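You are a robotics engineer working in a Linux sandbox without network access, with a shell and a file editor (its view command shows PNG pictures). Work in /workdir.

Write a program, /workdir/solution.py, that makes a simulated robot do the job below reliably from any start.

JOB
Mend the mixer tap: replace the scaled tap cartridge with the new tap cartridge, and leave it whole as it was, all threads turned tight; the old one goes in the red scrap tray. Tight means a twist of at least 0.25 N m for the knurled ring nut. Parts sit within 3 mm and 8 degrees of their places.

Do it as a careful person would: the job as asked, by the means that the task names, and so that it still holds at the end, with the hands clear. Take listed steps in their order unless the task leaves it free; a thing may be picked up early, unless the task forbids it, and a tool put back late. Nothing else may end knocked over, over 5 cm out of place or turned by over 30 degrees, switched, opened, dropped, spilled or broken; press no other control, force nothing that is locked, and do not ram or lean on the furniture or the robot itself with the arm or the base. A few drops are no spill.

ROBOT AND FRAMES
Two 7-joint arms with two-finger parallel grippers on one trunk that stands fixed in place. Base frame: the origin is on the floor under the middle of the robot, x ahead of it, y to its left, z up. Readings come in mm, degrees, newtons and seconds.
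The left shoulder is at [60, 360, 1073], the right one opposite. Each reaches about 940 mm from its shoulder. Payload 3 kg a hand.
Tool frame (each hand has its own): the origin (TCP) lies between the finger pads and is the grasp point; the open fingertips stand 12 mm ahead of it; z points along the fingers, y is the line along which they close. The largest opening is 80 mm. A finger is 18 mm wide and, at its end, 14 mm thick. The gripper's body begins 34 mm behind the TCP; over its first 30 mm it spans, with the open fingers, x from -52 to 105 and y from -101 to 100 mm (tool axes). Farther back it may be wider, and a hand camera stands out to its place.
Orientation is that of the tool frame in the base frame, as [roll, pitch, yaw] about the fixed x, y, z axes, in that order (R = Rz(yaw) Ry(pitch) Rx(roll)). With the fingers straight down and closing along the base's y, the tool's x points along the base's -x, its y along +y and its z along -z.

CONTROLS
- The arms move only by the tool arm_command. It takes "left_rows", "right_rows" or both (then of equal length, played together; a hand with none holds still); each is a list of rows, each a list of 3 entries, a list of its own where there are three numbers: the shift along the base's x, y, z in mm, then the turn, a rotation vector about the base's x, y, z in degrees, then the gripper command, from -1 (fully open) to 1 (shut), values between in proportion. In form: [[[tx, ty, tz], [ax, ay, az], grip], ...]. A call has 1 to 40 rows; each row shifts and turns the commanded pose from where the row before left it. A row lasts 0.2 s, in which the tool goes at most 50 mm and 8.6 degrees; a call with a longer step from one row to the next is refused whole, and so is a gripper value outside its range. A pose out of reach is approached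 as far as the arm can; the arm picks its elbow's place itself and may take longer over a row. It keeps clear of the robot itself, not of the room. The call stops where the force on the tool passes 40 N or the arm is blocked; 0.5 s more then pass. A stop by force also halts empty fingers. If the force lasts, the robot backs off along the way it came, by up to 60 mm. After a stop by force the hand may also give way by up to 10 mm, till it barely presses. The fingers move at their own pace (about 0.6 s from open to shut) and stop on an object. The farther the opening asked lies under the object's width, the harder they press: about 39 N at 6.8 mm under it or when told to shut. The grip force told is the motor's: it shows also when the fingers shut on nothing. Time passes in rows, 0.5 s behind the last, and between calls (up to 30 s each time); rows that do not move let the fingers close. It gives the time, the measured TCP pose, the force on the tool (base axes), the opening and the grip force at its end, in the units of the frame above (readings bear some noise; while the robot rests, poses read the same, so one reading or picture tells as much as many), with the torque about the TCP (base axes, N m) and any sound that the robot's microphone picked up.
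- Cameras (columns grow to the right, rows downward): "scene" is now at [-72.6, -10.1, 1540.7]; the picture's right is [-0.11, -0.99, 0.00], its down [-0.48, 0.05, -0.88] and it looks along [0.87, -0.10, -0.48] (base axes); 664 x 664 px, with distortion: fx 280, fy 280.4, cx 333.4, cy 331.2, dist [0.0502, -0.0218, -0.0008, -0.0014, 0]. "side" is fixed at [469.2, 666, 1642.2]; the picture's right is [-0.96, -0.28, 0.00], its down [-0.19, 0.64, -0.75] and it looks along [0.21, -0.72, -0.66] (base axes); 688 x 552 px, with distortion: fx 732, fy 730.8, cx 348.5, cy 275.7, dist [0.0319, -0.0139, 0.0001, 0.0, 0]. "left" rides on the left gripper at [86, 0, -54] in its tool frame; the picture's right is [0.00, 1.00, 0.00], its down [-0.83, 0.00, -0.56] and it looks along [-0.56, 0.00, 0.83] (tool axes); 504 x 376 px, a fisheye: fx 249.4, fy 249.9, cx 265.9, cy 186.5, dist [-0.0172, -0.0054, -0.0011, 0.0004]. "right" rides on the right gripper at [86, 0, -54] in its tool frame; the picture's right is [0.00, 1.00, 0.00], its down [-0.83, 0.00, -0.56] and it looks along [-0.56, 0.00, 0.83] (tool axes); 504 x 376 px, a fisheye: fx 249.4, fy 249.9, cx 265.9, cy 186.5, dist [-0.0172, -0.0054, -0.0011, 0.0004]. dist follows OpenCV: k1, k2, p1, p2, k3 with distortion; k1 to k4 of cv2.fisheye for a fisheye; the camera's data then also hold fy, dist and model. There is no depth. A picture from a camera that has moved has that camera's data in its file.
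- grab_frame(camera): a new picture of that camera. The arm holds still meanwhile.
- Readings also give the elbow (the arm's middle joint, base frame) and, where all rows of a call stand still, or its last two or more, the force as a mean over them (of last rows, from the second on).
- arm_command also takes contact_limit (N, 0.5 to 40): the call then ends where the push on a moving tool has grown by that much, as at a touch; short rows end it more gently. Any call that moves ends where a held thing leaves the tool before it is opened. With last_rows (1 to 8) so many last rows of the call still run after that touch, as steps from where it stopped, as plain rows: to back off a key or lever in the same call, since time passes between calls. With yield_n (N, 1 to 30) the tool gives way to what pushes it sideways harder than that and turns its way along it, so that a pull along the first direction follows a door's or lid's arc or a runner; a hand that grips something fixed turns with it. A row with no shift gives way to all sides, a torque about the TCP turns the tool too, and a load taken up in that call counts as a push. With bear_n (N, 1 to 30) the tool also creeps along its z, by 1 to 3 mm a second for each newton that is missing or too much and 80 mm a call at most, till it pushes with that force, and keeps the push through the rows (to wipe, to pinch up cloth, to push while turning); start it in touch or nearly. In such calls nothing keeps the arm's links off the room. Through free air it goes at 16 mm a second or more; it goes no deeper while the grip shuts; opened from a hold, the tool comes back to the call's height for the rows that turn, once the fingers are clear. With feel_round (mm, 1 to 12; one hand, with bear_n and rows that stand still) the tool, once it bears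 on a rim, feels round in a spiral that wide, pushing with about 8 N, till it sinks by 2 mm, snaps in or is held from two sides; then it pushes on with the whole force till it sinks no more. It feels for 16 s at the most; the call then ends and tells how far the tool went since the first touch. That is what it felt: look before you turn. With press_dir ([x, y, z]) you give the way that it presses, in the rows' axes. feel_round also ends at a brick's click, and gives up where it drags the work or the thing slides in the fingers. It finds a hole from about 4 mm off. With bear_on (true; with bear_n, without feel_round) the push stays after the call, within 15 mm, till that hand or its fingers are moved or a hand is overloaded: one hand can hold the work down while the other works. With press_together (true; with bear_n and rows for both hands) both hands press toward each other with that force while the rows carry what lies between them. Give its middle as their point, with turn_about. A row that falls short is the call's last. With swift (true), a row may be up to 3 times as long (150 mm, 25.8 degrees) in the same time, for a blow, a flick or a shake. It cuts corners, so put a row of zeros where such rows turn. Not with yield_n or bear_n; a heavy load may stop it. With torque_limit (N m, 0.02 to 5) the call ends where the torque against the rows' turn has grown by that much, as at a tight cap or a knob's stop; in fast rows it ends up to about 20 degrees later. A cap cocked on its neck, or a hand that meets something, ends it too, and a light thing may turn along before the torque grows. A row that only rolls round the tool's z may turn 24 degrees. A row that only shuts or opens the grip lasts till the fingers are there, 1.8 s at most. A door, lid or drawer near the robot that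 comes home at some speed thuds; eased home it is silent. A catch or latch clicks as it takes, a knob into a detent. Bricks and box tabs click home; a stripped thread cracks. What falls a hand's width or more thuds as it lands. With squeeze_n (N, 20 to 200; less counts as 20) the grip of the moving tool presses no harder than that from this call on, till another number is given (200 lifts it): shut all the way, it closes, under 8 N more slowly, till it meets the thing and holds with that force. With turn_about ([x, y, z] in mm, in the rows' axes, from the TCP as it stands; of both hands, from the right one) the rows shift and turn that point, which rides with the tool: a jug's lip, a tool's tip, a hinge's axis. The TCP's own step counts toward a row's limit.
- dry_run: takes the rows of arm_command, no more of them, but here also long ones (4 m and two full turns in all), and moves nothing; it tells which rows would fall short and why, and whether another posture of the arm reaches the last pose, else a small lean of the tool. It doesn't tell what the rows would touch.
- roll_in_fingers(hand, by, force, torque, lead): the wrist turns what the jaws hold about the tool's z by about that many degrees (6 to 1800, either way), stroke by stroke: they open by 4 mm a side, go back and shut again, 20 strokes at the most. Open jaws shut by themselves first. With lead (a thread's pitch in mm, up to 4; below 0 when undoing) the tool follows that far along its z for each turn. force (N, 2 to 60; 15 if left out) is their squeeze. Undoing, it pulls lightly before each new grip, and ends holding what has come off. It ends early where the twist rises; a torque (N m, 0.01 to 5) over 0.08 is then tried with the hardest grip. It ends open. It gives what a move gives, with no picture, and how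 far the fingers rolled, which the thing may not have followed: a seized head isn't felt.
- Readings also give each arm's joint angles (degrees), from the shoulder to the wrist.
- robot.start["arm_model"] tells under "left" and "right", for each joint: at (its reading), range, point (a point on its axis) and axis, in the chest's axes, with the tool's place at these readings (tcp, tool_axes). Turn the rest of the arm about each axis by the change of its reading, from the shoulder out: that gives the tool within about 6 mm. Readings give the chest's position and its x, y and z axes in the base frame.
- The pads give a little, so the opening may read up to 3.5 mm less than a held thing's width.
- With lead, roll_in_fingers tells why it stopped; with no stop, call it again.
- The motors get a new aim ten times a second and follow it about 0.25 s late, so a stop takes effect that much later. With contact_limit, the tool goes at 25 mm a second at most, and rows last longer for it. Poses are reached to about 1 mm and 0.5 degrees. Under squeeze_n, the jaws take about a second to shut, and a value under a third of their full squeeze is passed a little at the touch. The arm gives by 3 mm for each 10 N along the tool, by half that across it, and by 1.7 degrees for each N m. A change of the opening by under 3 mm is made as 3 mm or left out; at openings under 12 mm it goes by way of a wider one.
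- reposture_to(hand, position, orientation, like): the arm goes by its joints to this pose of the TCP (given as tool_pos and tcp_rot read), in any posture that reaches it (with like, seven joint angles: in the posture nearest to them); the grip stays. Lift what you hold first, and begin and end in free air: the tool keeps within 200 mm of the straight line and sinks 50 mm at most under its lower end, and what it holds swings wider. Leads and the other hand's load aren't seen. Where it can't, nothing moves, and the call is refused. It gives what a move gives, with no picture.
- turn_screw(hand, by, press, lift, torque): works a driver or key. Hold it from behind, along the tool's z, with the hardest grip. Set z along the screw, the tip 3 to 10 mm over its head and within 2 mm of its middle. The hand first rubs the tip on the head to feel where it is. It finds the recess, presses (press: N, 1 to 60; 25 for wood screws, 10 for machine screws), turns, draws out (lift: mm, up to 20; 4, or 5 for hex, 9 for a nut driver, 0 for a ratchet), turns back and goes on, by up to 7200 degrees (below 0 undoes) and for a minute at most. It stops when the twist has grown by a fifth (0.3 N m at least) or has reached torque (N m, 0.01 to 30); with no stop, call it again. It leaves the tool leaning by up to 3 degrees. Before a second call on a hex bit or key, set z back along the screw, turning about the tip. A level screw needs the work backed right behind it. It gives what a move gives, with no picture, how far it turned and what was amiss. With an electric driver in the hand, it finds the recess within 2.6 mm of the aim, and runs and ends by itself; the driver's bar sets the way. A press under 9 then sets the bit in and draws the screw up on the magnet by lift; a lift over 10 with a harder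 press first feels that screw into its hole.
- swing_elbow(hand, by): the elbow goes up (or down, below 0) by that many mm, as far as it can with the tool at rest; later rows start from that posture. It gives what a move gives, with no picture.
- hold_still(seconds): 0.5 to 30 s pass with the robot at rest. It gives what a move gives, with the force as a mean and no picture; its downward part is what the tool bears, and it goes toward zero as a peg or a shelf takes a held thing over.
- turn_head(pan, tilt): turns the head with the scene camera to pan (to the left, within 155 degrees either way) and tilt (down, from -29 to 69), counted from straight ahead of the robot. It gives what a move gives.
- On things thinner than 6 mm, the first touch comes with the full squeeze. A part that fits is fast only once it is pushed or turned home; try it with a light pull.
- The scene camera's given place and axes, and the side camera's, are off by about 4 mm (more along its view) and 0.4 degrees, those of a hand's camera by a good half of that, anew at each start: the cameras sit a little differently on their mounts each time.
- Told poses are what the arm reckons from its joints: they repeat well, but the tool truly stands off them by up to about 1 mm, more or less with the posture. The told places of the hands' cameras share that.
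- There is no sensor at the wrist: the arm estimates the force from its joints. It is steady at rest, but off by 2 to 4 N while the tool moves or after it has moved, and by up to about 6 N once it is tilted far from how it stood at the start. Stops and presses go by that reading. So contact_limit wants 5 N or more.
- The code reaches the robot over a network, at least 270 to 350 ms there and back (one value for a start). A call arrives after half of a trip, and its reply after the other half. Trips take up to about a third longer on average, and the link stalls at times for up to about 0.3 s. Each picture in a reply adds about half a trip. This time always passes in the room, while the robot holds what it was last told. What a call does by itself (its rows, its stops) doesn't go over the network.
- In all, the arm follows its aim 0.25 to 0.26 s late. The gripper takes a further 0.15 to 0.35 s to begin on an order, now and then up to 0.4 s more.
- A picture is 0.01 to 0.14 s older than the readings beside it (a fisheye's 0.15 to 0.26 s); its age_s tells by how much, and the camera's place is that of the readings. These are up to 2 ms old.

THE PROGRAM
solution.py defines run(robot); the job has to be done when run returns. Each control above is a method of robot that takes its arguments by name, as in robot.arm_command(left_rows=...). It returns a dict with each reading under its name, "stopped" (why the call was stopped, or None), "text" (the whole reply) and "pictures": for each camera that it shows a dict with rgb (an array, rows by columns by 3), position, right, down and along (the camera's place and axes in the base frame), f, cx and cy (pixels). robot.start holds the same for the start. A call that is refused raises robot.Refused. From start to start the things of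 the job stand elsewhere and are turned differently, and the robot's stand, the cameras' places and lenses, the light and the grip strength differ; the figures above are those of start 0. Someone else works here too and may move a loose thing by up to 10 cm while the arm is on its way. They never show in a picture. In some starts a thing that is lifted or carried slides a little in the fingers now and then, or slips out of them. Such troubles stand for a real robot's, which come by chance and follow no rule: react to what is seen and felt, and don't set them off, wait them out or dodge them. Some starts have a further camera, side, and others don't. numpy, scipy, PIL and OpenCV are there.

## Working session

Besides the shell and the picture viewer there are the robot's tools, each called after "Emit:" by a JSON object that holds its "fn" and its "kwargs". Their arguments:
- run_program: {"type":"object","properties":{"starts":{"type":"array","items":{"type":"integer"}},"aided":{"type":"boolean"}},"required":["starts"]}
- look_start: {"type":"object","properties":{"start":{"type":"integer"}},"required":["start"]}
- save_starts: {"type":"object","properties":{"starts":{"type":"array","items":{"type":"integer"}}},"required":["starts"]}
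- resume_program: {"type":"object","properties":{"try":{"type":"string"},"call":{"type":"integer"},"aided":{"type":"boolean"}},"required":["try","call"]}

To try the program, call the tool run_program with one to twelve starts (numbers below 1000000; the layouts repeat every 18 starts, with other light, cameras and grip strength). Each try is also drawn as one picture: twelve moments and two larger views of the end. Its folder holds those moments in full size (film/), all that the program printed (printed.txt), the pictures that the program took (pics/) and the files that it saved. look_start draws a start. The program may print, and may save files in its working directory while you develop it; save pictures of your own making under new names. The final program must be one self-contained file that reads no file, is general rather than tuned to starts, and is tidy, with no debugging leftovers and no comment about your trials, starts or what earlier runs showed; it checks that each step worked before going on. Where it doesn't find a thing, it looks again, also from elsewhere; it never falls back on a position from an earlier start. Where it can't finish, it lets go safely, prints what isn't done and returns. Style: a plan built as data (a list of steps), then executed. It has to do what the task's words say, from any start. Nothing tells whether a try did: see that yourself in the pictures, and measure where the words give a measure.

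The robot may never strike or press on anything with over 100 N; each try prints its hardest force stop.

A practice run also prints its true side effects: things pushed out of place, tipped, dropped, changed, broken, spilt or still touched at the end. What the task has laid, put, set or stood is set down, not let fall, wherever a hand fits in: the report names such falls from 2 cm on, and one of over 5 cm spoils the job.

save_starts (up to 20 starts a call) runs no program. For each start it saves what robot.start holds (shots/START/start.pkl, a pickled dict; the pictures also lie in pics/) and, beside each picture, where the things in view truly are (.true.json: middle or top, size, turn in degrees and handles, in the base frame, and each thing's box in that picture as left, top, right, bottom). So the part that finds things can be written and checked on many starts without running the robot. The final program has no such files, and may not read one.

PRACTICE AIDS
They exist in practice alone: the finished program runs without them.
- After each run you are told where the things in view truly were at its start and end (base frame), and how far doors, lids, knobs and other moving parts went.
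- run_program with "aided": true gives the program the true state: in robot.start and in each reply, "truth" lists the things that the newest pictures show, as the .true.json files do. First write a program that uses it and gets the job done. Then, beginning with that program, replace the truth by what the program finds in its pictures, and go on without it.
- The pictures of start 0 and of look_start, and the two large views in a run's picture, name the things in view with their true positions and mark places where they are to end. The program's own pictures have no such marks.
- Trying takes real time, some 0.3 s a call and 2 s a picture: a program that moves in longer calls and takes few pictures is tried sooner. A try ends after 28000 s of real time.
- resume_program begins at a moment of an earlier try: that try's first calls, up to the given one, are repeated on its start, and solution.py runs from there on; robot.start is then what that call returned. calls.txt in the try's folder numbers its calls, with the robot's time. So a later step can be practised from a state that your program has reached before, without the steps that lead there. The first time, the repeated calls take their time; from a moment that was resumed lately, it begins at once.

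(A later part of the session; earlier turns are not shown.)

View /workdir/dev/m.png

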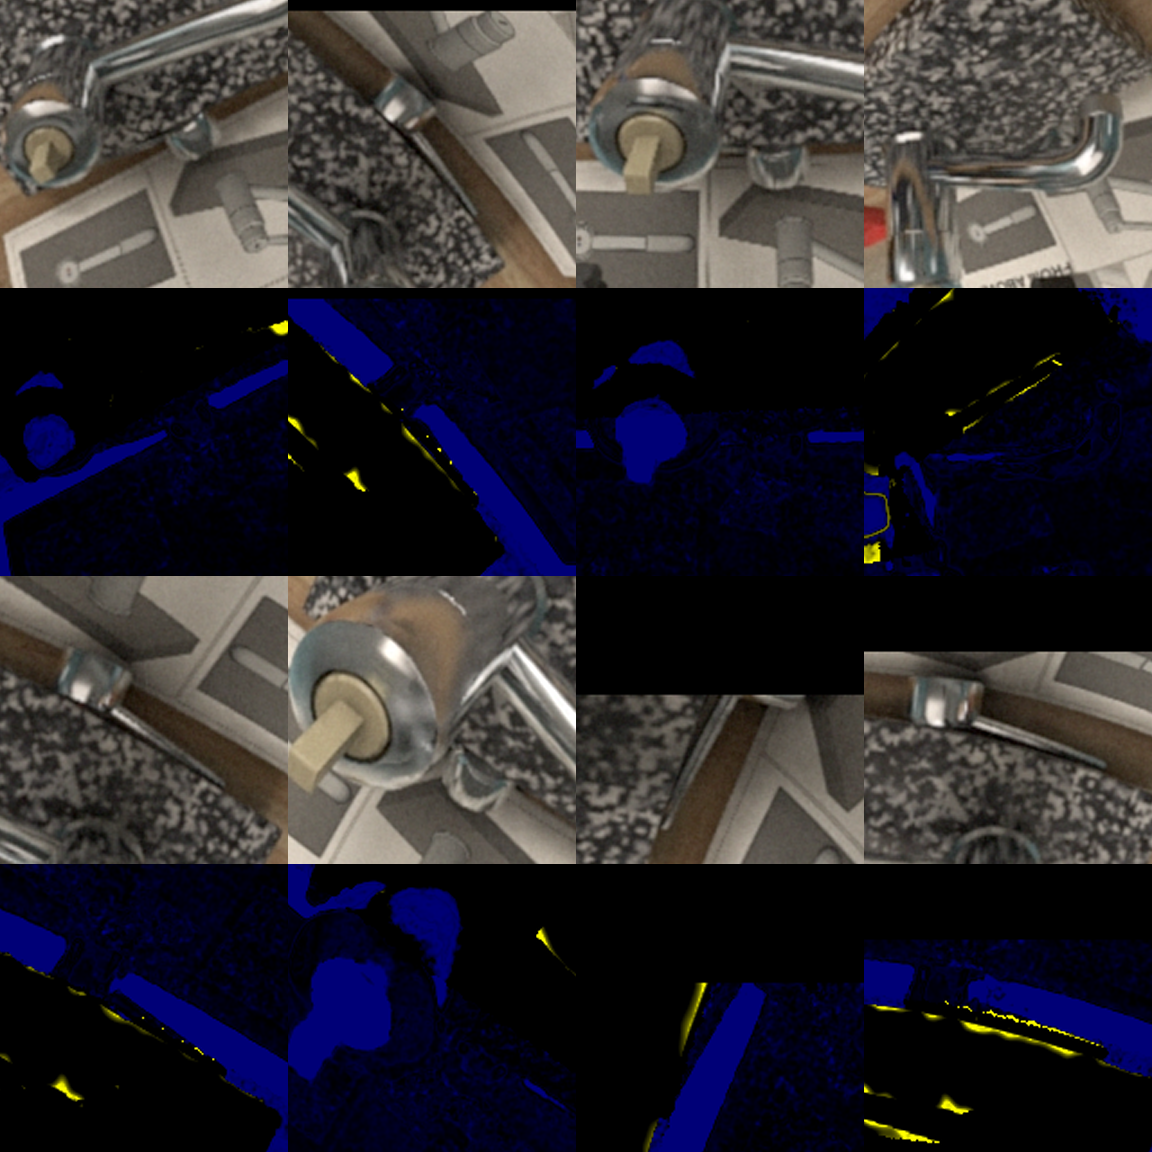

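```bash
cd /workdir/dev; cat src/50_planning.py
```

```text
# ---------------------------------------------------------------------------------------------
# Choosing poses and routes
# ---------------------------------------------------------------------------------------------

APPROACH = 45.0         # the straight stretch to and from a grip
ROUGH = 72.0            # the width of a grip that takes a part anyhow
YAWS = np.arange(-180, 180, 15)
LEANS = np.arange(-180, 180, 5)
EXTREMES = np.vstack([rotate(turn(z=YAWS[::2]), np.array([46, 0, -290])), [110, 0, -60],
                      np.stack(grid([-32, 32], [-101, 101], [-44]), -1)])      # of the wrist and the hand


def posture(arm, scene, poses, relief):
    """The joint angles for each pose, and by how many mm the arm falls short or runs out of room."""
    joints, misses, forearm = arm.chain.solve(poses)
    below = relief.at(forearm[..., None, :] + rotate(turn(z=YAWS[::3]), np.array([60, 0, 0]))).max(-1)
    return joints, np.max([misses - 3, (below + 65 - forearm[..., 2]).max(0), 0 * misses,
                           65 - scene.headroom(forearm).min(0),
                           8 - scene.headroom(place(poses, EXTREMES)).min(-1)], axis=0)


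def effort(arm, scene, poses, relief, points):
    """What each pose costs an arm; infinite if it is out of reach or the points would hit something."""
    costs = np.full(len(poses), np.inf)
    free = np.flatnonzero(relief.lack(poses, points) < -1)
    if len(free):
        joints, want = posture(arm, scene, poses[free], relief)
        costs[free] = np.where(want > 0, np.inf, arm.chain.strain(joints))
    return costs


def tilt_cost(tilts):
    return np.abs(tilts) / 10 + (tilts / 13) ** 2


def attitudes(arm, goal):
    """The tool's yaw and tilt now and at a goal, with the yaws counted the way that the wrist can go."""
    poses = np.array([arm.pose, goal])
    tilts = np.array([swing(-UP, pose[:3, 2]) for pose in poses])
    yaws = heading((turn(*-tilts.T) @ poses @ DOWN)[:, :3, 0])
    bearing = wrap(np.diff(heading(origin(poses) - arm.chain.shoulder))[0])
    wanted = bearing - arm.chain.roll_sign * (arm.chain.solve(poses)[0][1, 6] - arm.joints[6])
    yaws[1] = yaws[0] + wanted + wrap(yaws[1] - yaws[0] - wanted)
    return np.column_stack([yaws, tilts])


def glide(arm, corners, ends, relief, clearance):
    """Poses through corners (x, y, yaw, tilt), as low as the relief and the heights at the ends allow."""
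    legs = np.diff(corners, axis=0, prepend=corners[:1])
    rows = np.cumsum(np.maximum(norm(legs[:, :2]) / arm.pace, norm(legs[:, 2:]) / 8) + 1e-6)
    count = int(rows[-1]) + 2
    x, y, yaw, *tilt = (np.interp(np.linspace(0, rows[-1], count), rows, values) for values in corners.T)
    poses = shift(x, y) @ turn(*tilt) @ turn(z=yaw) @ DOWN
    heights = np.maximum(relief.lack(poses, arm.skin) + clearance, ends.min())
    heights[[0, -1]] = np.maximum(heights[[0, -1]], ends)
    apart = np.abs(np.subtract.outer(np.arange(count), np.arange(count)))
    return shift(z=(heights - 1.2 * arm.pace * apart).max(1)) @ poses


def route(arm, goal, scene):
    """Poses that lead to a goal: straight up, across, and straight down. A load is carried low.

    Where the arm would lack reach or headroom, the way bends toward the shoulder or the worktop's
    front, or passes closer to things.
    """
    ends, angles = origin(np.array([arm.pose, goal])), attitudes(arm, goal)
    outward = (ends - arm.chain.shoulder) * [1, 1, 0]
    depths = (unit(outward), norm(outward)), (scene.inward, ends @ scene.inward)
    pulls = [0 * ends] + [way * np.maximum(depth - depth.max() + bend, 0)[:, None]
                          for bend in (50, 100, 160, 230, 300) for way, depth in depths]
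    for margin, clearance in ((24, 24), (10, 14), (2, 8)):
        relief = scene.relief(margin, floor=12 if arm.load else 55)
        allowed = posture(arm, scene, arm.pose[None], relief)[1][0]
        for pull in pulls:
            corners = np.hstack([np.array([ends[0], *(ends - pull), ends[1]])[:, :2], angles[[0, 0, 1, 1]]])
            poses = glide(arm, corners, ends[:, 2], relief, clearance)
            if posture(arm, scene, poses, relief)[1].max() <= allowed + 1:
                return [poses[0], *poses, poses[-1], goal]
    raise Setback(f"there is no way for the {arm.side} arm")


def viewpoint(arm, scene, point, size, ranges, earlier=None):
    """The cost of the best pose for looking at something of a size, unlike an earlier eye, and the pose."""
    ranges, tilts, yaws = grid(ranges, [-30, 0, 30], YAWS)
    poses = shift(*point) @ turn(z=yaws) @ DOWN @ turn(y=tilts) @ shift(z=-ranges)
    rays = place(poses, arm.camera)[:, 0] - point
    way = point + np.linspace(0.15, 1, 16)[:, None, None] * rays
    gaps = np.min([body.distance(way).min(0) for body in scene.bodies() if norm(body.middle - point) > 25], 0)
    costs = (effort(arm, scene, poses, scene.relief(margin=15, floor=60), arm.skin + 15 * UP)
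             + 4 * ranges / size + np.abs(tilts) / 4 + 30 * ramp(gaps, 18, -5)
             + norm(turn_between(arm.pose, poses)) / 60 + scene.whims(len(poses)))
    if earlier is not None:
        costs += 30 * ramp(angle_between(rays, earlier - point), 48, 0)
    return costs.min(), poses[costs.argmin()]


@dataclass
class Grip:
    """A way for an arm to hold a part: the hand's pose in the part's frame."""
    arm: Arm
    grasp: np.ndarray
    width: float
    opening: float
    cost: float


def usual_grasps(part):
    """The grasps with which a part goes onto the tap, their widths and how awkward they are."""
    offsets = YAWS[np.abs(YAWS) <= part.leeway]
    return (part.usual_grasp(offsets), np.full(len(offsets), part.holds[0][1]),
            np.abs(offsets) / (5 if part.keyed else 30))


def all_grasps(part):
    """Grasps across and along a part's axis as it lies, their widths and how awkward they are."""
    up = part.pose[2, :3]
    spins = part.spin + YAWS if abs(up[2]) > 0.9 else heading(up) + YAWS
    height, width = np.transpose(part.holds)
    hold, spin, lean = grid(range(len(height)), spins, LEANS)
    across = shift(z=height[hold]) @ turn(z=spin) @ DOWN @ turn(y=lean)
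    spin, lean = grid(spins, [-90, 90])
    along = shift(z=part.length / 2) @ turn(z=spin) @ turn(x=lean) @ shift(z=-part.wall)
    grasps = np.concatenate([across, along])
    widths = np.concatenate([width[hold], np.full(len(along), part.length)])
    hands = part.pose @ grasps
    tilt, slant = angle_between(hands[:, :3, 2], -UP), np.abs(90 - angle_between(hands[:, :3, 1], UP))
    costs = tilt_cost(tilt) + 0.5 * slant + np.concatenate([2 * hold, np.full(len(along), 25)])
    keep = np.flatnonzero((tilt < 76) & (slant < 35))
    return fitting(part, grasps[keep], widths[keep], costs[keep])


def rough_grasps(part):
    """Ways to catch a part between wide open jaws, skew or shallow, so that it turns as they shut."""
    spine = place(part.pose, [part.shape.middle, *([0, 0, height] for height, _ in part.holds)])
    point, rise, short, yaw, tilt = grid(range(len(spine)), [0, 6], [0, 6, 12], YAWS, range(-60, 31, 10))
    hands = shift(*spine[point].T) @ shift(z=rise) @ turn(z=yaw) @ DOWN @ turn(y=tilt) @ shift(z=-short)
    costs = tilt_cost(tilt) + 2 * (rise + short) + norm(spine[point] - part.pose[:3, 2] * 15 - origin(part.pose))
    return fitting(part, invert(part.pose) @ hands, np.full(len(hands), ROUGH), costs)


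def fitting(part, grasps, widths, costs):
    """Those of the grasps in which no bit of the part is in the way of the palm or the fingers."""
    x, y, z = np.moveaxis(place(np.float32(invert(grasps)), np.float32(part.shape.skin[::2])), -1, 0)
    at_fingers = (np.abs(x) < 12) & (np.abs(y) > widths[:, None] / 2 + 1) & (z < FINGERTIP + 3)
    keep = ~(at_fingers | (z < -31)).any(1)
    return grasps[keep], widths[keep], costs[keep]


def grips(arm, scene, part, grasps, widths, costs):
    """Those of the grasps that an arm can take, the best first. The last stretch may go under the spout."""
    slab, tap, *others = scene.bodies(without=part)
    relief, beside_tap = scene.relief(margin=2, without=part), Relief([slab, *others], scene.level, margin=2)
    costs, found = costs + scene.whims(len(costs)), []
    for width in set(widths):
        left = np.flatnonzero(widths == width)
        for opening in sorted({min(80, width + gap) for gap in (26, 16, 8)}, reverse=True):
            hands, skin = part.pose @ grasps[left], hand_points(opening)
            totals = costs[left] + 25 * ramp(opening - width, 25, 5) ** 2
            totals += effort(arm, scene, hands, beside_tap, skin)
            free = np.flatnonzero(np.isfinite(totals))
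            totals[free] += effort(arm, scene, hands[free] @ shift(z=-APPROACH), relief, skin)
            free = np.flatnonzero(np.isfinite(totals))
            for index in free[relief.lack(hands[free], skin) > -1]:
                gap = tap.distance(place(hands[index] @ shift(z=[0, -20]), skin).reshape(-1, 3)).min()
                totals[index] += 20 - gap if gap > 2.5 else np.inf
            free = np.isfinite(totals)
            found += [Grip(arm, grasps[index], width, opening, total)
                      for index, total in zip(left[free], totals[free])]
            left = left[~free]
    return sorted(found, key=lambda grip: grip.cost)


def free_spots(scene, part, arm):
    """Places on bare wood where an arm can easily get at a part, and what each costs."""
    places = Chart.places(scene.level, every=9).reshape(-1, 3)
    room = Chart.depth_in(scene.relief(0, without=part).values < scene.level + 1).at(places)
    inland = scene.inland.at(places)
    keep = (room > part.shape.radius + 25) & (inland > 70) & (Chart(blur(scene.wood, 8)).at(places) > 0.4)
    places, room, inland = places[keep], room[keep], inland[keep]
    offsets = places - origin(scene.tap)
    costs = (0.08 * norm(offsets) + 0.1 * np.maximum(offsets @ scene.inward - 40, 0) + 25 * ramp(inland, 170, 70)
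             + 15 * ramp(room - part.shape.radius, 60, 25) + scene.whims(len(places)))
    if part.stance(part.pose) != UPRIGHT:
        costs += 40 * ramp(room, 150, 70)
    for thing in scene.bodies(part, states=(GLIMPSED,))[2:]:
        costs += 10 * ramp(thing.distance(places), 150, 80)
    joints, misses, _ = arm.chain.solve(shift(*places.T) @ shift(z=100) @ DOWN)
    joints[:, 6] = 0
    costs += np.where(misses < 3, arm.chain.strain(joints), np.inf)
    best = np.argsort(costs)[:np.isfinite(costs).sum()]
    best = best[np.unique(np.round(places[best] / 54), axis=0, return_index=True)[1]]
    return places[best], costs[best]


@dataclass
class Move:
    """A grip, and the hand's pose for setting the part down from it."""
    grip: Grip
    pose: np.ndarray
    stance: int
    cost: float


def awkwardness(part, poses, stance):
    """How hard the next grip on a part is likely to be, if it is left at these poses."""
    costs = np.zeros(len(poses))
    if stance == LYING or part.keyed:
        side = poses[:, :2, 2 if stance == LYING else 1]        # this should face the robot
        costs += np.maximum(angle_between(side, -origin(poses)[:, :2]) - 35, 0) / 6
    for earlier in part.haunts if stance != UPRIGHT else ():
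        apart, turned = earlier.difference(poses)
        costs += 50 * ramp(apart, 200, 0) * ramp(turned, 90, 0)
    return costs


def plan_move(scene, part, options, spots, spot_costs, stance_costs):
    """The best way to set a part down on one of the spots, with one of the grips; None if there is none."""
    if not options or not len(spots):
        return None
    tilts = LEANS[(LEANS >= -45) & (LEANS <= 75)]
    hands = DOWN @ turn(y=-tilts)
    choices = []
    for grip in options[:600]:
        parts = hands @ invert(grip.grasp)
        stances = part.stance(parts)
        heights = -place(parts, part.shape.skin[::3])[..., 2].min(-1)
        drops = np.maximum(2 - place(hands, hand_points(grip.opening)[::3])[..., 2].min(-1) - heights, 0)
        askew = np.abs(angle_between(parts[:, :3, 2], UP) - np.array([0, 90, 180, 0])[stances])
        costs = grip.cost + np.array(stance_costs)[stances] + tilt_cost(tilts) + 0.6 * askew + 3 * drops
        choices += [(costs[index], grip, shift(z=heights[index] + drops[index]) @ hands[index], stances[index])
                    for index in np.flatnonzero((drops < 8) & np.isfinite(costs))]
    choices.sort(key=lambda choice: choice[0])
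    relief, roomy = (scene.relief(margin, without=part) for margin in (8, 26))
    best, tried = None, set()
    spot, yaws = grid(range(len(spots)), YAWS)
    for cost, grip, hand, stance in choices:
        if best and cost + spot_costs.min() >= best.cost or len(tried) >= 24:
            break
        kind = (grip.arm, *np.round(hand[2, [0, 3]] * [50, 0.1]))
        if kind in tried:
            continue
        tried.add(kind)
        middle = place(hand @ invert(grip.grasp), part.shape.middle)[0] * [1, 1, 0]
        poses = shift(*spots[spot].T) @ turn(z=yaws) @ shift(*-middle) @ hand
        skin = hand_points(grip.opening)[::3]
        load = place(invert(grip.grasp), part.shape.skin[::9])
        costs = effort(grip.arm, scene, shift(z=1.5) @ poses, relief, np.vstack([skin, load]))
        costs += cost + spot_costs[spot] + 0.2 * np.clip(roomy.lack(poses, skin), 0, 100)
        costs += norm(turn_between(part.pose @ grip.grasp, poses)) / 30
        costs += awkwardness(part, poses @ invert(grip.grasp), stance)
        if costs.min() < (best.cost if best else np.inf):
            best = Move(grip, poses[costs.argmin()], stance, costs.min())
    return best
```

```bash
cd /workdir/dev; cat src/70_job.py
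```

```text
# ---------------------------------------------------------------------------------------------
# The job
# ---------------------------------------------------------------------------------------------

TIGHT = 0.45            # N m of measured twist; the job asks for 0.25, and the reading is rough
SEATED = 1.6            # how far above its seat a part may stand


class Job(Handler):
    """The steps of the job. Each goes by where its part is, so it can be begun afresh at any point."""

    def survey(self):
        """Finds the tap, the worktop's outline and what else stands on it."""
        scene, views = self.scene, [arm.first_view for arm in self.arms]
        other_looks = itertools.product((-60, 120), self.arms)
        fit = find_tap(views)
        while not fit or fit.quality < SEEN:
            angle, arm = next(other_looks, (0, None))
            if not arm:
                raise GiveUp("the tap is nowhere to be seen")
            arm.roll(np.clip(angle, arm.room_to_roll(-1), arm.room_to_roll(1)))
            views.append(arm.view())
            fit = find_tap(views[-1:])
        for name in ("lever", "dome", "ring nut", "scaled cartridge"):
            scene.things[name].state = ON_TAP
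        scene.move_tap(fit.body.pose)
        self.main = min(self.arms, key=lambda arm: norm(arm.chain.shoulder - origin(scene.tap)))
        self.glimpse(views)

    def glimpse(self, views):
        """Looks in some views for the worktop's outline and the things that have not been seen yet."""
        for view in views:
            self.scene.chart(view)
        for thing in self.scene.things.values():
            if thing.state == LOST:
                fits, _ = self.scene.sightings(thing, views, 2)
                if fits and fits[0].quality > SEEN:
                    thing.pose, thing.state = fits[0].body.pose, GLIMPSED

    def measure(self, lever):
        """Gets the tap's height by touch, then its place and the camera's error from close views."""
        scene, arm = self.scene, self.main
        view = self.look_from(arm, self.over_tap(lever, 215))
        fit = refine(Body(WHOLE_TAP, scene.tap), [Evidence(view, beyond=0.3)], [5, 5, 5, 0, 0, 2, 0], (4, 1.5))
        scene.move_tap(fit.body.pose)
        scene.move_tap(shift(z=self.gauge(lever, force=6, doubt=15)) @ scene.tap)
        views = [self.look_from(arm, self.over_tap(lever, 215, offset)) for offset in (0, 90, 150)]
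        bodies = [Body(SLAB, scene.tap), Body(TAP, scene.tap), scene.things["dome"], lever]
        arm.correction, tap = calibrate([Evidence(view) for view in views], bodies)
        if rate(Body(WHOLE_TAP, tap), [Evidence(view, beyond=0.3) for view in views], 1.5).quality < SEEN:
            raise Setback("the tap does not look as it should")
        scene.move_tap(tap)
        scene.learn_speckle(views)
        self.glimpse(views)

    def over_tap(self, part, height, offset=0.0):
        """The main hand's easiest pose on the tap's axis, near a yaw counted from a part's usual one."""
        poses = self.scene.tap @ shift(z=height) @ turn(z=part.spin + offset + YAWS) @ DOWN
        costs = effort(self.main, self.scene, poses, self.scene.relief(margin=2), hand_points(0) - 60 * UP)
        costs += np.abs(YAWS) / 3
        if not np.isfinite(costs.min()):
            raise GiveUp("the tap is out of reach")
        return poses[costs.argmin()]

    def gauge(self, part, force, doubt=4.0):
        """Presses the fingertips on top of a part on the tap; returns how far it stands above its seat."""
        arm, (height, opening) = self.main, part.crown
        touch = self.over_tap(part, part.seat + height + FINGERTIP)
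        above = shift(z=doubt + 14) @ touch
        self.travel(arm, above)
        arm.jaws(opening)
        arm.follow([shift(z=-doubt) @ touch], 3, contact_limit=6)
        arm.bear(min(force, 30))
        if force > 30:
            arm.follow([shift(z=-16) @ arm.pose], 1, contact_limit=force)
        excess = arm.pose[2, 3] - touch[2, 3]
        arm.follow([shift(z=APPROACH) @ touch], 20)
        return excess

    def feel(self, part, force=6, doubt=4.0):
        """Finds out by touch how a part sits on the tap; returns whether it is home."""
        excess = self.gauge(part, force, doubt)
        part.pose = shift(z=excess) @ self.scene.seat(part)
        if excess < -3:
            part.state = LOST
        return abs(excess) < SEATED

    def usual_grip(self, part):
        """The main arm's best grip for taking a part to or from the tap; None if it has none."""
        return next(iter(grips(self.main, self.scene, part, *usual_grasps(part))), None)

    def grip_on_tap(self, part):
        grip = self.usual_grip(part)
        if not grip:
            raise GiveUp(f"the {part.name} cannot be reached")
        return grip

    def take_off(self, part):
        """Takes a part off the tap and leaves it standing on the worktop, ready to go back."""
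        if part.state == ON_TAP and self.scene.setbacks:
            self.feel(part, doubt=15)
        for _ in range(8):
            self.locate(part)
            if part.state == ON_TAP and part.name == "ring nut":
                self.unscrew(part)
            elif part.state == ON_TAP:
                self.pick(part, self.grip_on_tap(part))
            elif part.state == LOOSE and not self.scene.on_axis(part, 40) and self.usual_grip(part):
                return
            self.rearrange(part, self.main)
        raise Setback(f"the {part.name} would not stand")

    def regrip(self, nut, way):
        """Takes a grip on the nut from which the wrist can roll far: clockwise for way 1."""
        arm = self.main
        height, width = nut.holds[0]
        middle = origin(self.scene.tap) + (nut.seat + NUT_TRAVEL + height) * UP
        if norm(origin(arm.pose) - middle) > 8:
            arm.jaws(width + 14, now=False)
            self.travel(arm, self.over_tap(nut, nut.seat + NUT_TRAVEL + height + APPROACH))
            if arm.creep(moved_to(arm.pose, middle), limit=8):
                raise Setback("the jaws do not get round the ring nut")
        else:
            arm.jaws(width + 14)
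        arm.roll(arm.room_to_roll(-way), rise=2 * way)
        arm.settle(moved_to(turn(*swing(arm.pose[:3, 2], -UP)) @ arm.pose, middle))
        arm.jaws(0)
        if abs(arm.opening - width) > 3:
            nut.state = GLIMPSED
            raise Setback("the jaws did not get hold of the ring nut")

    def unscrew(self, nut):
        """Turns the nut under a light pull until it rises freely."""
        arm = self.main
        for _ in range(14):
            self.regrip(nut, -1)
            height = arm.pose[2, 3]
            arm.roll(arm.room_to_roll(-1), rise=4)
            if arm.pose[2, 3] > height + 2.7:
                nut.pose = arm.pose @ invert(nut.usual_grasp())
                arm.hold(nut, nut.usual_grasp())
                if self.lift(arm, limit=12):
                    return
                nut.pose, nut.state = self.scene.seat(nut), ON_TAP
        raise Setback("the ring nut does not come off")

    def scrap(self, part):
        """Puts a part into the tray, by way of the other arm if that is too far."""
        scene, tray = self.scene, self.scene.things["tray"]
        for _ in range(6):
            self.locate(part)
            if part.state == LOOSE and tray.state == LOOSE and self.lies_in(part, tray):
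                return
            if part.state == HELD and tray.state != LOOSE:
                self.rearrange(part, self.main)
            self.locate(tray)
            x, y = grid([-15, 0, 15], [-25, 0, 25])
            move = plan_move(scene, part, self.options(part), place(tray.pose, np.stack([x, y, 0 * x + 4], -1)),
                             np.hypot(x, y) / 4, stance_costs=(0, 20, 20, 60))
            if move:
                self.carry(part, move, into=tray)
            else:
                self.rearrange(part, min(self.arms, key=lambda arm: norm(arm.chain.shoulder - tray.middle)))
        raise Setback(f"the {part.name} would not go into the tray")

    @staticmethod
    def lies_in(part, tray):
        return (np.abs(place(invert(tray.pose), part.middle)[0]) < [42, 57, 44]).all()

    def fetch(self, part):
        """Gets a part into the main hand, in the grip with which it goes onto the tap."""
        for _ in range(8):
            self.locate(part)
            grip = self.usual_grip(part) if part.state == LOOSE else None
            if grip:
                self.pick(part, grip)
            if part.state == ON_TAP or self.main.load is part and self.well_held(part):
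                return
            self.rearrange(part, self.main)
        raise Setback(f"the {part.name} would not stand")

    def well_held(self, part):
        grasp = self.main.grasp
        return angle_between(grasp[:3, 2], -UP) < 10 and norm(origin(grasp - part.usual_grasp())[:2]) < 7

    def offer(self, part):
        """Lowers the held part onto the tap, feels it into its guide and lets go of it there."""
        arm, seat = self.main, self.scene.seat(part)
        spins = turn(z=[0] if part.keyed else YAWS)
        hands = seat @ spins @ arm.grasp
        costs = effort(arm, self.scene, shift(z=60) @ hands, self.scene.relief(2), hand_points(arm.opening))
        seat = seat @ spins[np.argmin(costs + norm(turn_between(EYE, spins)) / 10)]
        self.travel(arm, shift(z=max(part.mouth + 18, TAP_TOP - part.seat + 10)) @ seat @ arm.grasp)
        self.check_hold(arm)
        if not self.well_held(part):
            raise Setback(f"the {part.name} has turned in the jaws")
        arm.settle(shift(z=part.mouth + 8) @ seat @ arm.grasp)
        arm.follow([seat @ arm.grasp], 3, contact_limit=7)
        feel, turns = dict(feel_round=3), [dict(yaws=[yaw / 4] * 4 + [0] * 3) for yaw in (5, -10, 14, -18)]
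        for search in [{}, feel, *(turns + [feel] if part.keyed else [])]:
            arm.bear(10, **search)
            if part.pose[2, 3] - seat[2, 3] < part.mouth / 2:
                if part.name != "ring nut":
                    arm.bear(22)
                arm.release()
                part.pose, part.state = seat, ON_TAP
                return
        if self.lift(arm):
            self.rearrange(part, arm)
        raise Setback(f"the {part.name} does not go on")

    def screw_down(self, nut):
        """Turns the nut under a light push until it is tight."""
        arm, slack = self.main, []
        for _ in range(12):
            self.regrip(nut, 1)
            slack.append(arm.twist)
            while arm.room_to_roll(1) > 25 and arm.roll(arm.room_to_roll(1), 12, -2, torque_limit=TIGHT):
                twists = []
                while len(twists) < 8 and max(twists, default=0) < TIGHT:
                    arm.roll(3)
                    twists.append(arm.twist - np.mean(slack))
                if max(twists) >= TIGHT:
                    arm.jaws(arm.opening + 14)
                    return
        raise Setback("the ring nut does not get tight")

    def fit(self, part):
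        """Puts a part onto the tap and makes it fast; takes it off again if it does not sit right."""
        self.fetch(part)
        if part.state == HELD:
            self.offer(part)
        if part.name == "ring nut":
            self.screw_down(part)
        self.back_off(self.main)
        for force in (6,) if part.name == "ring nut" else (25, 30, 36):
            if part.state == ON_TAP and self.feel(part, force):
                return
        self.take_off(part)
        raise Setback(f"the {part.name} did not sit right")

    def withdraw(self):
        for arm in self.arms:
            self.retire(arm)

    def let_go(self):
        """Sets down whatever is held and clears the hands."""
        self.recover()
        for arm in self.arms:
            if arm.load:
                self.rearrange(arm.load, arm)
        self.withdraw()

    def insist(self, action, *things):
        """Carries out an action, beginning it afresh after each setback."""
        for self.scene.setbacks in range(20):
            try:
                if self.scene.setbacks:
                    self.recover()
                return action(self, *things)
            except (Setback, self.main.robot.Refused) as setback:
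                print(f"  setback: {setback}")
        raise GiveUp("there were too many setbacks")


PLAN = [
    ("find the tap and the things around it", Job.survey),
    ("measure where the tap stands", Job.measure, "lever"),
    ("pull off the lever", Job.take_off, "lever"),
    ("pull off the dome", Job.take_off, "dome"),
    ("unscrew the ring nut", Job.take_off, "ring nut"),
    ("put the scaled cartridge into the tray", Job.scrap, "scaled cartridge"),
    ("seat the new cartridge", Job.fit, "new cartridge"),
    ("screw the ring nut tight", Job.fit, "ring nut"),
    ("push the dome on", Job.fit, "dome"),
    ("push the lever on", Job.fit, "lever"),
    ("clear the hands", Job.withdraw),
]


def run(robot):
    job = Job(robot)
    for index, (what, action, *names) in enumerate(PLAN):
        print(what)
        try:
            job.insist(action, *(job.scene.things[name] for name in names))
        except GiveUp as reason:
            print(f"Stopping, as {reason}. Not done: " + "; ".join(step[0] for step in PLAN[index:]) + ".")
            with contextlib.suppress(GiveUp):
                job.insist(Job.let_go)
            return
    print("The tap is mended.")
```

```bash
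cd /workdir/dev; cat src/00_head.py src/30_arm.py; cat t32.py; cat t24.py | head -70
```

```text
"""Mend a mixer tap: swap its scaled cartridge for the new one.

The job is the list PLAN at the end of this file. Things are found by fitting their shapes to the
hand cameras' pictures; each step checks its result by touch or by sight before the next begins.
Lengths are in mm, angles in degrees, and a pose is a 4 x 4 matrix in the base frame.
"""
import contextlib
import functools
import itertools
from dataclasses import dataclass, replace

import cv2
import numpy as np
from scipy.spatial.transform import Rotation


class GiveUp(Exception):
    """The job cannot go on."""


class Setback(Exception):
    """An attempt went wrong; looking again and starting it afresh may help."""



# ---------------------------------------------------------------------------------------------
# The arms
# ---------------------------------------------------------------------------------------------

class Chain:
    """An arm's kinematics, from the model that the robot tells."""
    LEVERAGE = 200.0        # mm of error that count as much as a radian
    STRETCHED = 27.0        # the elbow's angle at full reach

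    def __init__(self, start, side):
        model = start["arm_model"][side]
        chest = pose_from(start["chest position"], start["chest axes"])
        self.home = np.array(model["at"])
        self.low, self.high = np.transpose(model["range"])
        self.low[3] = self.STRETCHED
        self.points = place(chest, np.array(model["point"]))
        self.axes = unit(rotate(chest, np.array(model["axis"])))
        self.tool = chest @ pose_from(model["tcp"], model["tool_axes"])
        self.shoulder = self.points[0]
        self.roll_sign = np.sign(self.axes[6] @ self.tool[:3, 2])

    def forward(self, joints):
        """The tool's poses, and a point and the direction of each joint's axis."""
        frames, points, axes = np.tile(EYE, (len(joints), 1, 1)), [], []
        for point, axis, angles in zip(self.points, self.axes, (joints - self.home).T):
            points.append(rotate(frames, point) + origin(frames))
            axes.append(rotate(frames, axis))
            frames = frames @ shift(*point) @ turn(*np.outer(axis, angles)) @ shift(*-point)
        return frames @ self.tool, np.stack(points, 1), np.stack(axes, 1)

    def solve(self, poses):
        """Easy joint angles for each pose, by how much they miss it, and points along the forearm."""
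        joints = np.tile(self.home, (len(poses), 1))
        bearings = heading(origin(poses) - self.shoulder) - heading(origin(self.tool) - self.shoulder)
        joints[:, 0] += self.axes[0, 2] * wrap(bearings)
        for left in range(18, 0, -1):
            tools, points, axes = self.forward(joints)
            errors = np.hstack([origin(poses) - origin(tools),
                                self.LEVERAGE * np.radians(turn_between(tools, poses))])
            columns = np.dstack([np.cross(axes, origin(tools)[:, None] - points), self.LEVERAGE * axes])
            rows = np.swapaxes(columns, 1, 2)
            ease = np.radians(joints * [-0.2, 0, -0.3, 0, -0.1, 0, 0])[..., None] * (left > 4)
            steps = ease + columns @ np.linalg.solve(rows @ columns + 150 * np.eye(6),
                                                     errors[..., None] - rows @ ease)
            joints += np.clip(np.degrees(steps[..., 0]), -30, 30)
            joints[:, :6] = np.clip(joints[:, :6], self.low[:6], self.high[:6])
        joints[:, 6] = self.low[6] + (joints[:, 6] - self.low[6]) % 360
        housing = points[:, 5] - 80 * axes[:, 5]
        return joints, norm(errors), np.vstack([np.linspace(points[:, 3], points[:, 5], 6), [housing]])

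    def strain(self, joints):
        """A cost that grows toward the ends of the joints' ranges."""
        room = np.minimum(joints - self.low, self.high - joints) * [1, 1, 1, 1, 0.7, 1, 0.6]
        return np.where(room.min(-1) < 10, np.inf, 15 * (ramp(room, 40, 10) ** 2).sum(-1))


class Arm:
    """One arm: its latest readings, its moves, its camera and what it holds."""

    def __init__(self, robot, side, readings):
        self.robot, self.side, self.readings = robot, side, readings
        self.chain = Chain(robot.start, side)
        self.grip = -1.0
        self.correction = EYE
        self.load, self.grasp, self.width = None, EYE, 0.0
        self.first_view = self.view(robot.start)
        self.camera = origin(invert(self.pose) @ self.first_view.told)
        self.rest = moved_to(self.pose, self.chain.shoulder * [1, 1, 0] + [330, 0, self.pose[2, 3]])

    @property
    def pose(self):
        pose = shift(*self.readings[self.side + "_tool_pos"])
        pose[:3, :3] = Rotation.from_euler("xyz", self.readings[self.side + "_tcp_rot"], True).as_matrix()
        return pose

    @property
    def retired(self):
        return bool(norm(origin(self.pose - self.rest)) < 10)

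    @property
    def pace(self):
        """How many mm a row it travels."""
        return 25 if self.load else 40

    @property
    def opening(self):
        return self.readings[self.side + "_opening"]

    @property
    def joints(self):
        return np.array(self.readings[self.side + "_joint angles"])

    @property
    def twist(self):
        """The torque on the tool about the vertical."""
        return self.readings[self.side + "_ft_torque"][2]

    def view(self, reply=None):
        reply = reply or self.robot.grab_frame(camera=self.side)
        hand = Body(hand_shape(round(self.opening)), self.pose)
        return View(reply["pictures"][self.side], hand, self.correction)

    @property
    def skin(self):
        """Points on the hand and its load, in the tool frame."""
        if not self.load:
            return hand_points(80)
        return np.concatenate([hand_points(self.opening), place(invert(self.grasp), self.load.shape.skin)])

    def play(self, steps, **options):
        """Plays rows of (shift, turn); returns whether a limit among the options ended them."""
        rows = [[step[:3], step[3:], float(self.grip)] for step in np.array(steps, float).tolist()]
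        for first in range(0, len(rows), 40):
            reply = self.robot.arm_command(**{self.side + "_rows": rows[first:first + 40]}, **options)
            self.readings.update(reply)
            stopped = reply["stopped"] or ""
            if self.load:
                self.mind_load("left the tool" in stopped)
            if stopped and not options:
                raise Setback(f"the {self.side} arm was {stopped}")
            if stopped:
                return True
        return False

    def mind_load(self, left_the_tool):
        part = self.load
        part.pose = self.pose @ invert(self.grasp)
        if left_the_tool or abs(self.opening - self.width) > 2:
            self.readings.update(self.robot.hold_still(seconds=1.0))
            self.width = self.opening
            if self.opening < 4:
                self.load, part.state = None, LOST
            raise Setback(f"the {part.name} slipped")

    def follow(self, poses, pace, **options):
        """Goes straight from pose to pose, by so many mm a row."""
        steps = []
        for start, goal in itertools.pairwise([self.pose, *poses]):
            step = np.concatenate([origin(goal) - origin(start), turn_between(start, goal)])
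            count = max(1, int(np.ceil(max(norm(step[:3]) / pace, norm(step[3:]) / 8.3))))
            steps += [step / count] * count
        return self.play(steps, **options)

    def misses(self, goal):
        """By how many mm or degrees the tool is off a pose."""
        return max(norm(origin(goal - self.pose)), norm(turn_between(self.pose, goal)))

    def settle(self, goal, tolerance=0.9):
        """Closes the last gap to a pose; it aims a little short, as the arm overshoots."""
        for _ in range(3):
            if self.misses(goal) < tolerance:
                return
            aim = shift(*0.4 * unit(origin(self.pose - goal))) @ goal
            self.follow([aim, aim], pace=8)
        if self.misses(goal) > tolerance + 2:
            raise Setback(f"the {self.side} arm fell short")

    def raise_elbow(self):
        """Swings the elbow back to the top, from where it wanders off in long moves."""
        joints = np.vstack([self.chain.solve(self.pose[None])[0], self.joints])
        easy, actual = self.chain.forward(joints)[1][:, 3]
        if easy[2] > actual[2] + 8:
            self.readings.update(self.robot.swing_elbow(hand=self.side, by=float(easy[2] - actual[2] + 10)))

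    def creep(self, goal, limit=7):
        """Goes slowly; returns whether it met something."""
        return self.follow([goal], pace=4, contact_limit=limit)

    def bear(self, force, yaws=(0,) * 8, **options):
        """Presses along the fingers, while turning by the yaws, one for each row."""
        self.play([[0, 0, 0, 0, 0, yaw] for yaw in yaws], bear_n=force, **options)

    def roll(self, angle, pace=20, rise=0.0, **options):
        """Turns about the tool's own axis; clockwise, as seen from the wrist."""
        count = int(max(abs(angle) / pace, 3 * abs(rise))) + 1
        return self.play([np.array([0, 0, rise, *self.pose[:3, 2] * angle]) / count] * count, **options)

    def room_to_roll(self, way):
        """The angle by which the wrist can easily roll on: clockwise for way 1, back for way -1."""
        end = (self.chain.high[6] - 44) if way * self.chain.roll_sign > 0 else (self.chain.low[6] + 44)
        return (end - self.joints[6]) * self.chain.roll_sign

    def jaws(self, opening, now=True):
        """Sets the opening, now or along with the next move."""
        self.grip = 1 - min(opening, 80) / 40
        if now:
            self.play(np.zeros((1, 6)))

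    def hold(self, part, grasp):
        """Takes note that the jaws hold a part; of the planned grasp, only their own line is sure."""
        x, _, z = origin(invert(part.pose @ grasp) @ self.pose)
        self.load, self.width, self.grasp, part.state = part, self.opening, grasp @ shift(x, 0, z), HELD

    def release(self, clearance=14):
        self.load.state, self.load = GLIMPSED, None
        self.jaws(self.opening + clearance)
from t26 import *
Job.insist=lambda j,a,*t:a(j,*t)
try: trial(17,'lever',(0.11,0,-1),(394,-146),125)
except Setback as e: print(e)
from kin import *
import random
rng=np.random.default_rng(int(sys.argv[1]))
def settle(p,s):
    up=p.pose[2,:3]; R=np.array(p.rests,float)
    if p.rolls: R=np.array([r if abs(r[2])>.5 else [*unit(up[:2]),0] for r in R])
    st=p.stance(p.pose[None])[0]; r=R[0] if st==UPRIGHT else R[angle_between(R,up).argmin()]
    m=p.middle; P=moved_to(turn(*swing(rotate(p.pose,unit(r)),UP))@p.pose,np.zeros(3)); P=shift(*m-place(P,p.shape.middle)[0])@P
    p.pose=shift(z=s.supports(p).lack(P[None],p.shape.skin)[0])@P
_i=Handler.inspect
def insp(j,t,pt,follow_up=True):
    if isinstance(t,Part): settle(t,j.scene)
    return _i(j,t,t.middle)
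Handler.inspect=insp
_c=Handler.carry
def carry(j,p,m,into=None):
    P=m.pose@invert(m.grip.grasp)
    NOTES.append('%s h%.0f %.0f/%.0f>%d(%.0f) d%.0f'%(m.grip.arm.side[0]+'R'*int(m.grip.width==72),m.grip.grasp[2,3],angle_between((p.pose@m.grip.grasp)[:3,2],-UP),angle_between(m.pose[:3,2],-UP),m.stance,angle_between(P[:3,2],UP),place(P,p.shape.skin)[:,2].min()-910)); return _c(j,p,m,into)
Handler.carry=carry
core.print=lambda *a: NOTES.append('!'+a[0][11:40])
def trial(n,name,up,xy,yaw,verbose=True):
    j=surveyed(n); s=j.scene; p=s.things[name]; NOTES.clear(); t=time.time()
    for k in ('lever','dome','ring nut'): s.things[k].state=LOST
    P=s.tap@turn(z=yaw)@turn(*swing(np.array(up),UP)); P=shift(*place(s.tap,[*xy,0])[0]-place(P,p.shape.middle)[0])@P
    P=shift(z=s.supports(p).lack(P[None],p.shape.skin)[0])@P; p.pose,p.state=P,GLIMPSED
    pts=place(P,p.shape.skin)
    if min(b.distance(pts).min() for b in s.bodies(p))<-1 or s.relief(0,without=p).lack(P[None],p.shape.skin)[0]>3 and not(abs(xy[1])<45 and -60<xy[0]<165): return None
    if s.supports(p).at(pts).max()!=s.supports(p).at(pts).min(): return None
    ok=True; j.go(j.main,j.over_tap(s.things['lever'],215))
    try: j.insist(Job.fetch,p)
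    except GiveUp: ok=False
    N=[x for x in NOTES if x[0]!='+']
    if verbose or not ok or len(N)>3: print(n,name[:5],up,np.round(xy),round(yaw),'OK' if ok else 'FAIL','%.0fs'%(time.time()-t),'; '.join(N)[:130],flush=True)
    return ok
if __name__=='__main__':
  T=things_of_the_job(); k=0; res=[]
  while k<int(sys.argv[2]):
    name=rng.choice(['lever','lever','dome','ring nut','new cartridge']); up=T[name].rests[rng.integers(len(T[name].rests))]
    xy=rng.uniform([-250,-150],[450,150]) if len(sys.argv)<4 else rng.uniform([-70,-60],[160,60])
    r=trial(int(rng.integers(18)),str(name),up,xy,rng.uniform(0,360),verbose=False)
    if r is not None: k+=1; res.append(r)
  print(np.mean(res))
```

```bash
cd /workdir/dev; cat kin.py | head -90; cat debug.py | head -80
```

```text
# kinematic stand-in: checks the planning without the simulator
from util import *
import core,copy
NOTES=[]
def setpose(arm,P):
    r=arm.readings; r[arm.side+'_tool_pos']=origin(P).copy(); r[arm.side+'_tcp_rot']=Rotation.from_matrix(P[:3,:3]).as_euler('xyz',True)
    r[arm.side+'_joint angles']=arm.chain.solve(P[None])[0][0]
def follow(arm,poses,pace,**o):
    setpose(arm,poses[-1]); arm.readings[arm.side+'_opening']=40*(1-arm.grip) if not arm.load else arm.width
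    if arm.load: arm.load.pose=arm.pose@invert(arm.grasp)
    return False
Arm.follow=follow; Arm.raise_elbow=lambda a:None
def play(arm,steps,**o):
    arm.readings[arm.side+'_opening']=40*(1-arm.grip); return False
Arm.play=play
_route=core.route
def route(arm,goal,scene):
    t=time.time(); R=np.array(_route(arm,goal,scene)); want=posture(arm,scene,R[:-1],scene.relief(10,floor=55))[1]
    L=norm(np.diff(origin(R)[:,:2],axis=0)).sum()-norm(origin(goal-arm.pose)[:2])
    if want.max()>0 or L>30: NOTES.append(f"{arm.side[0]}{origin(arm.pose).round()}->{origin(goal).round()} +{L:.0f} want {want.max():.0f}@{want.argmax()}/{len(R)} top {R[:,2,3].max():.0f}" if want.max()>0 else f"+{L:.0f}")
    return list(R)
core.route=route
def seize(j,part,grip):
    setpose(grip.arm,part.pose@grip.grasp); grip.arm.readings[grip.arm.side+'_opening']=min(grip.width,52)
Handler.seize=seize; Handler.confirm=lambda *a:None; Handler.check_hold=lambda *a:None
Handler.look_from=lambda j,arm,pose:(arm.jaws(80,now=False),j.travel(arm,pose),type('V',(),dict(eye=place(pose,arm.camera)[0])))[2]
def inspect(j,thing,point,follow_up=True):
    v=None
    for _ in range(2):
        v=j.look_at(point,thing.shape.radius,max(75,1.4*thing.shape.radius)*np.array([1,1.3,1.7,2.3,3]),v and v.eye)
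        if not v: NOTES.append('NO VIEW '+thing.name); break
    if isinstance(thing,Part) and thing.stance(thing.pose[None])[0]==UPRIGHT:
        thing.pose=moved_to(turn(*swing(thing.pose[:3,2],UP))@thing.pose,origin(thing.pose))
    thing.state=LOOSE; return True
Handler.inspect=inspect
def unscrew(j,nut):
    P=j.over_tap(nut,nut.seat+nut.holds[0][0]); j.travel(j.main,shift(z=45)@P); setpose(j.main,shift(z=24)@P); j.main.readings[j.main.side+'_opening']=47
    nut.pose=j.main.pose@invert(nut.usual_grasp()); j.main.hold(nut,nut.usual_grasp())
Job.unscrew=unscrew; Job.screw_down=lambda *a:None
def bear(arm,*a,**k): pass
Arm.bear=bear
_g=Job.gauge
Job.gauge=lambda j,*a,**k:(_g(j,*a,**k),0)[1]
def surveyed(n):
    f=f'/tmp/surv{n}.pkl'; r=Fake(n); r.Refused=KeyError; j=Job(r); s=j.scene
    if not os.path.exists(f):
        j.survey(); pickle.dump((s.tap,s.wood,s.inland.values,{k:(t.pose,t.state) for k,t in s.things.items()},j.main.side),open(f,'wb'))
    tap,s.wood,inl,th,side=pickle.load(open(f,'rb')); s.inland=Chart(inl); T=shot_truth(n)
    for k,(p,st) in th.items(): s.things[k].pose,s.things[k].state=p,st
    tap[:3,3]=[*T['tap dome']['centre'][:2],910]; s.move_tap(tap); j.main=j.arms[side=='right']
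    c=T.get('new tap cartridge'); p=s.things['new cartridge']
    if c: p.pose,p.state=shift(*c['centre'])@turn(z=c['yaw']+180)@shift(z=-35),GLIMPSED
    for k in('tray','leaflet'): s.things[k].pose[2,3]=910
    return j
if __name__=='__main__':
  for n in map(int,sys.argv[1:]):
    j=surveyed(n); s=j.scene; NOTES.clear(); t=time.time(); L=s.things['lever']
    NOTES.append('cab %.0f'%s.headroom(origin(s.tap)+600*UP))
    for o in(0,90,150): j.look_from(j.main,j.over_tap(L,215,o))
    for what,action,*names in PLAN[2:]:
        try: j.insist(action,*(s.things[k] for k in names))
        except GiveUp as e: NOTES.append(f'GIVEUP {what} {e}'); break
        if action is Job.take_off: NOTES.append(str((origin(s.things[names[0]].pose)-origin(s.tap))[:2].round()))
    print(n,'%.0fs'%(time.time()-t),*NOTES,flush=True)


# ======================= DEV ONLY =======================
import time, pickle, traceback
np.set_printoptions(precision=1, suppress=True, linewidth=200)
NM = {'lever': 'tap lever', 'dome': 'tap dome', 'ring nut': 'knurled ring nut', 'scaled cartridge': 'scaled tap cartridge', 'new cartridge': 'new tap cartridge', 'tray': 'tray', 'leaflet': 'tap leaflet'}
TRUTH = {}; VIEWS = []; DEPTH = [0]; LOG = []
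import builtins
TRACE = open('trace.txt', 'w')
def trace(*a): builtins.print(*a, file=TRACE, flush=True)
def print(*a): builtins.print(*a); trace(*a)
class Spy:
    def __init__(s, robot): s.r = robot; s.start = robot.start; s.Refused = robot.Refused; s.n = 0; s.t = 0; s.hook = None
    def __getattr__(s, name):
        def call(**k):
            if s.hook: k = s.hook(name, k) or k
            o = getattr(s.r, name)(**k); s.n += 1; s.t = o.get('t', s.t)
            LOG.append((name, k, o))
            if name == 'grab_frame':
                for t in o.get('truth', []): TRUTH[t['name']] = (s.n, t)
            if name in ('swing_elbow', 'reposture_to'): trace('  ' * DEPTH[0] + f'#{s.n} t{s.t:.0f}', name, k, o[k['hand'] + '_tool_pos'], o[k['hand'] + '_joint angles'], o['text'].split('\n')[0][:100])
            if name == 'arm_command':
                h = 'left' if 'left_rows' in k else 'right'; rows = k[h + '_rows']
                ex = [l[:150] for l in o['text'].split('\n') if l and not l.startswith(('left_', 'right_', 't:', 'chest', 'head', 'left joints', 'right joints', 'stops so far', 'stopped in'))]
                r = Rotation.from_euler('xyz', o[h + '_tcp_rot'], True).as_matrix() @ DOWN[:3, :3]
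                trace('  ' * DEPTH[0] + f"#{s.n} t{s.t:.0f} {h[0]} n{len(rows)}", {a: b for a, b in k.items() if 'rows' not in a} or '', o[h + '_tool_pos'], 'yaw %.1f tilt %.1f' % (heading(r[:, 0]), angle_between(r[:, 2], UP)), 'F', o[h + '_force'], 'Tz', o[h + '_ft_torque'][2], 'w', o[h + '_opening'], ('STOP ' + o['stopped'].split(': ', 1)[-1][:40]) if o['stopped'] else '', ex or '')
            return o
        return call
def say(*a): trace('  ' * DEPTH[0] + ' '.join(str(x) for x in a))
def versus(thing, pose=None):
    b = Body(thing.shape, thing.pose if pose is None else pose)
    s = f"{thing.name} {b.middle} tilt {angle_between(b.pose[:3, 2], UP):.0f} yaw {wrap(heading(b.pose[:3, 0]) - 180):.1f}"
    if NM[thing.name] in TRUTH:
        n, t = TRUTH[NM[thing.name]]; s += f" | TRUE#{n} {t.get('centre')} tilt {t.get('tilt')} yaw {t.get('yaw')}"
    return s
def traced(cls, name):
    f = getattr(cls, name)
    def g(self, *a, **k):
        th = [x for x in a if isinstance(x, Thing)] or [x.load for x in a if isinstance(x, Arm) and x.load]
        say('>', name, *[t.name + ':' + t.state for t in th]); DEPTH[0] += 1
        try: r = f(self, *a, **k)
        finally: DEPTH[0] -= 1
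        if name in ('inspect', 'confirm', 'check_hold', 'gauge'): say('<', name, r, *[versus(t) for t in th], *[t.state for t in th])
        return r
    setattr(cls, name, g)
for _n in 'inspect locate confirm check_hold pick carry rearrange recover gauge unscrew offer screw_down fetch take_off'.split(): traced(Job, _n)
_best_fit = best_fit
def best_fit(thing, batches, evidences, step, leaning):
    f = _best_fit(thing, batches, evidences, step, leaning); say('  fit', 'lean' if leaning else 'flat', 'q %.2f s %.0f' % (f.quality, f.score), versus(thing, f.body.pose)); return f
_refine = refine
def refine(body, evidences, spread, *a, **k):
    f = _refine(body, evidences, spread, *a, **k)
    if k.get('stiffness'): say('  refine q %.2f s %.0f' % (f.quality, f.score), f.body.middle - body.middle, turn_between(body.pose, f.body.pose))
    return f
_plan_move = plan_move
def plan_move(scene, part, options, spots, *a, **k):
    t = time.time(); m = _plan_move(scene, part, options, spots, *a, **k)
    say('  plan_move', len(options), 'grips', len(spots), 'spots %.1fs' % (time.time() - t), m and (m.grip.arm.side, 'w', float(m.grip.width), 'grasp', origin(m.grip.grasp), 'picktilt %.0f' % angle_between((part.pose @ m.grip.grasp)[:3, 2], -UP), origin(m.pose), 'tilt %.0f' % angle_between(m.pose[:3, 2], -UP), 'stance', int(m.stance), 'cost %.0f' % m.cost)); return m
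_calibrate = calibrate
def calibrate(ev, bodies):
    c, T = _calibrate(ev, bodies); say('calib', origin(c), turn_between(EYE, c), 'tap', origin(T), '%.2f' % heading(T[:3, 0]), TRUTH.get('tap dome', (0, {}))[1].get('centre')); return c, T
CASES = []; JOB = []; SPY = []
_view = Arm.view
def _numbered(self, reply=None):
    v = _view(self, reply); v.n = 0 if reply else SPY[0].n; v.side = self.side; v.corr = self.correction; return v
Arm.view = _numbered
_evidence = Scene.evidence
def _case(self, view, thing, wary=False):
    import sys
    f = sys._getframe(1); names = []
    while f: names.append(f.f_code.co_name); f = f.f_back
    kind = next((n for n in names if n in ('confirm', 'check_hold', 'inspect', 'locate', 'glimpse')), '?')
    CASES.append(dict(kind=kind, thing=thing.name, n=view.n, side=view.side, corr=invert(view.told) @ view.pose, tap=self.tap, things={k: (t.pose.copy(), t.state) for k, t in self.things.items()}))
    JOB[:] = [self]
    return _evidence(self, view, thing, wary)
Scene.evidence = _case
_run = run
def run(robot):
    spy = Spy(robot); SPY[:] = [spy]
    if 'chaos' in globals(): chaos(spy)
```

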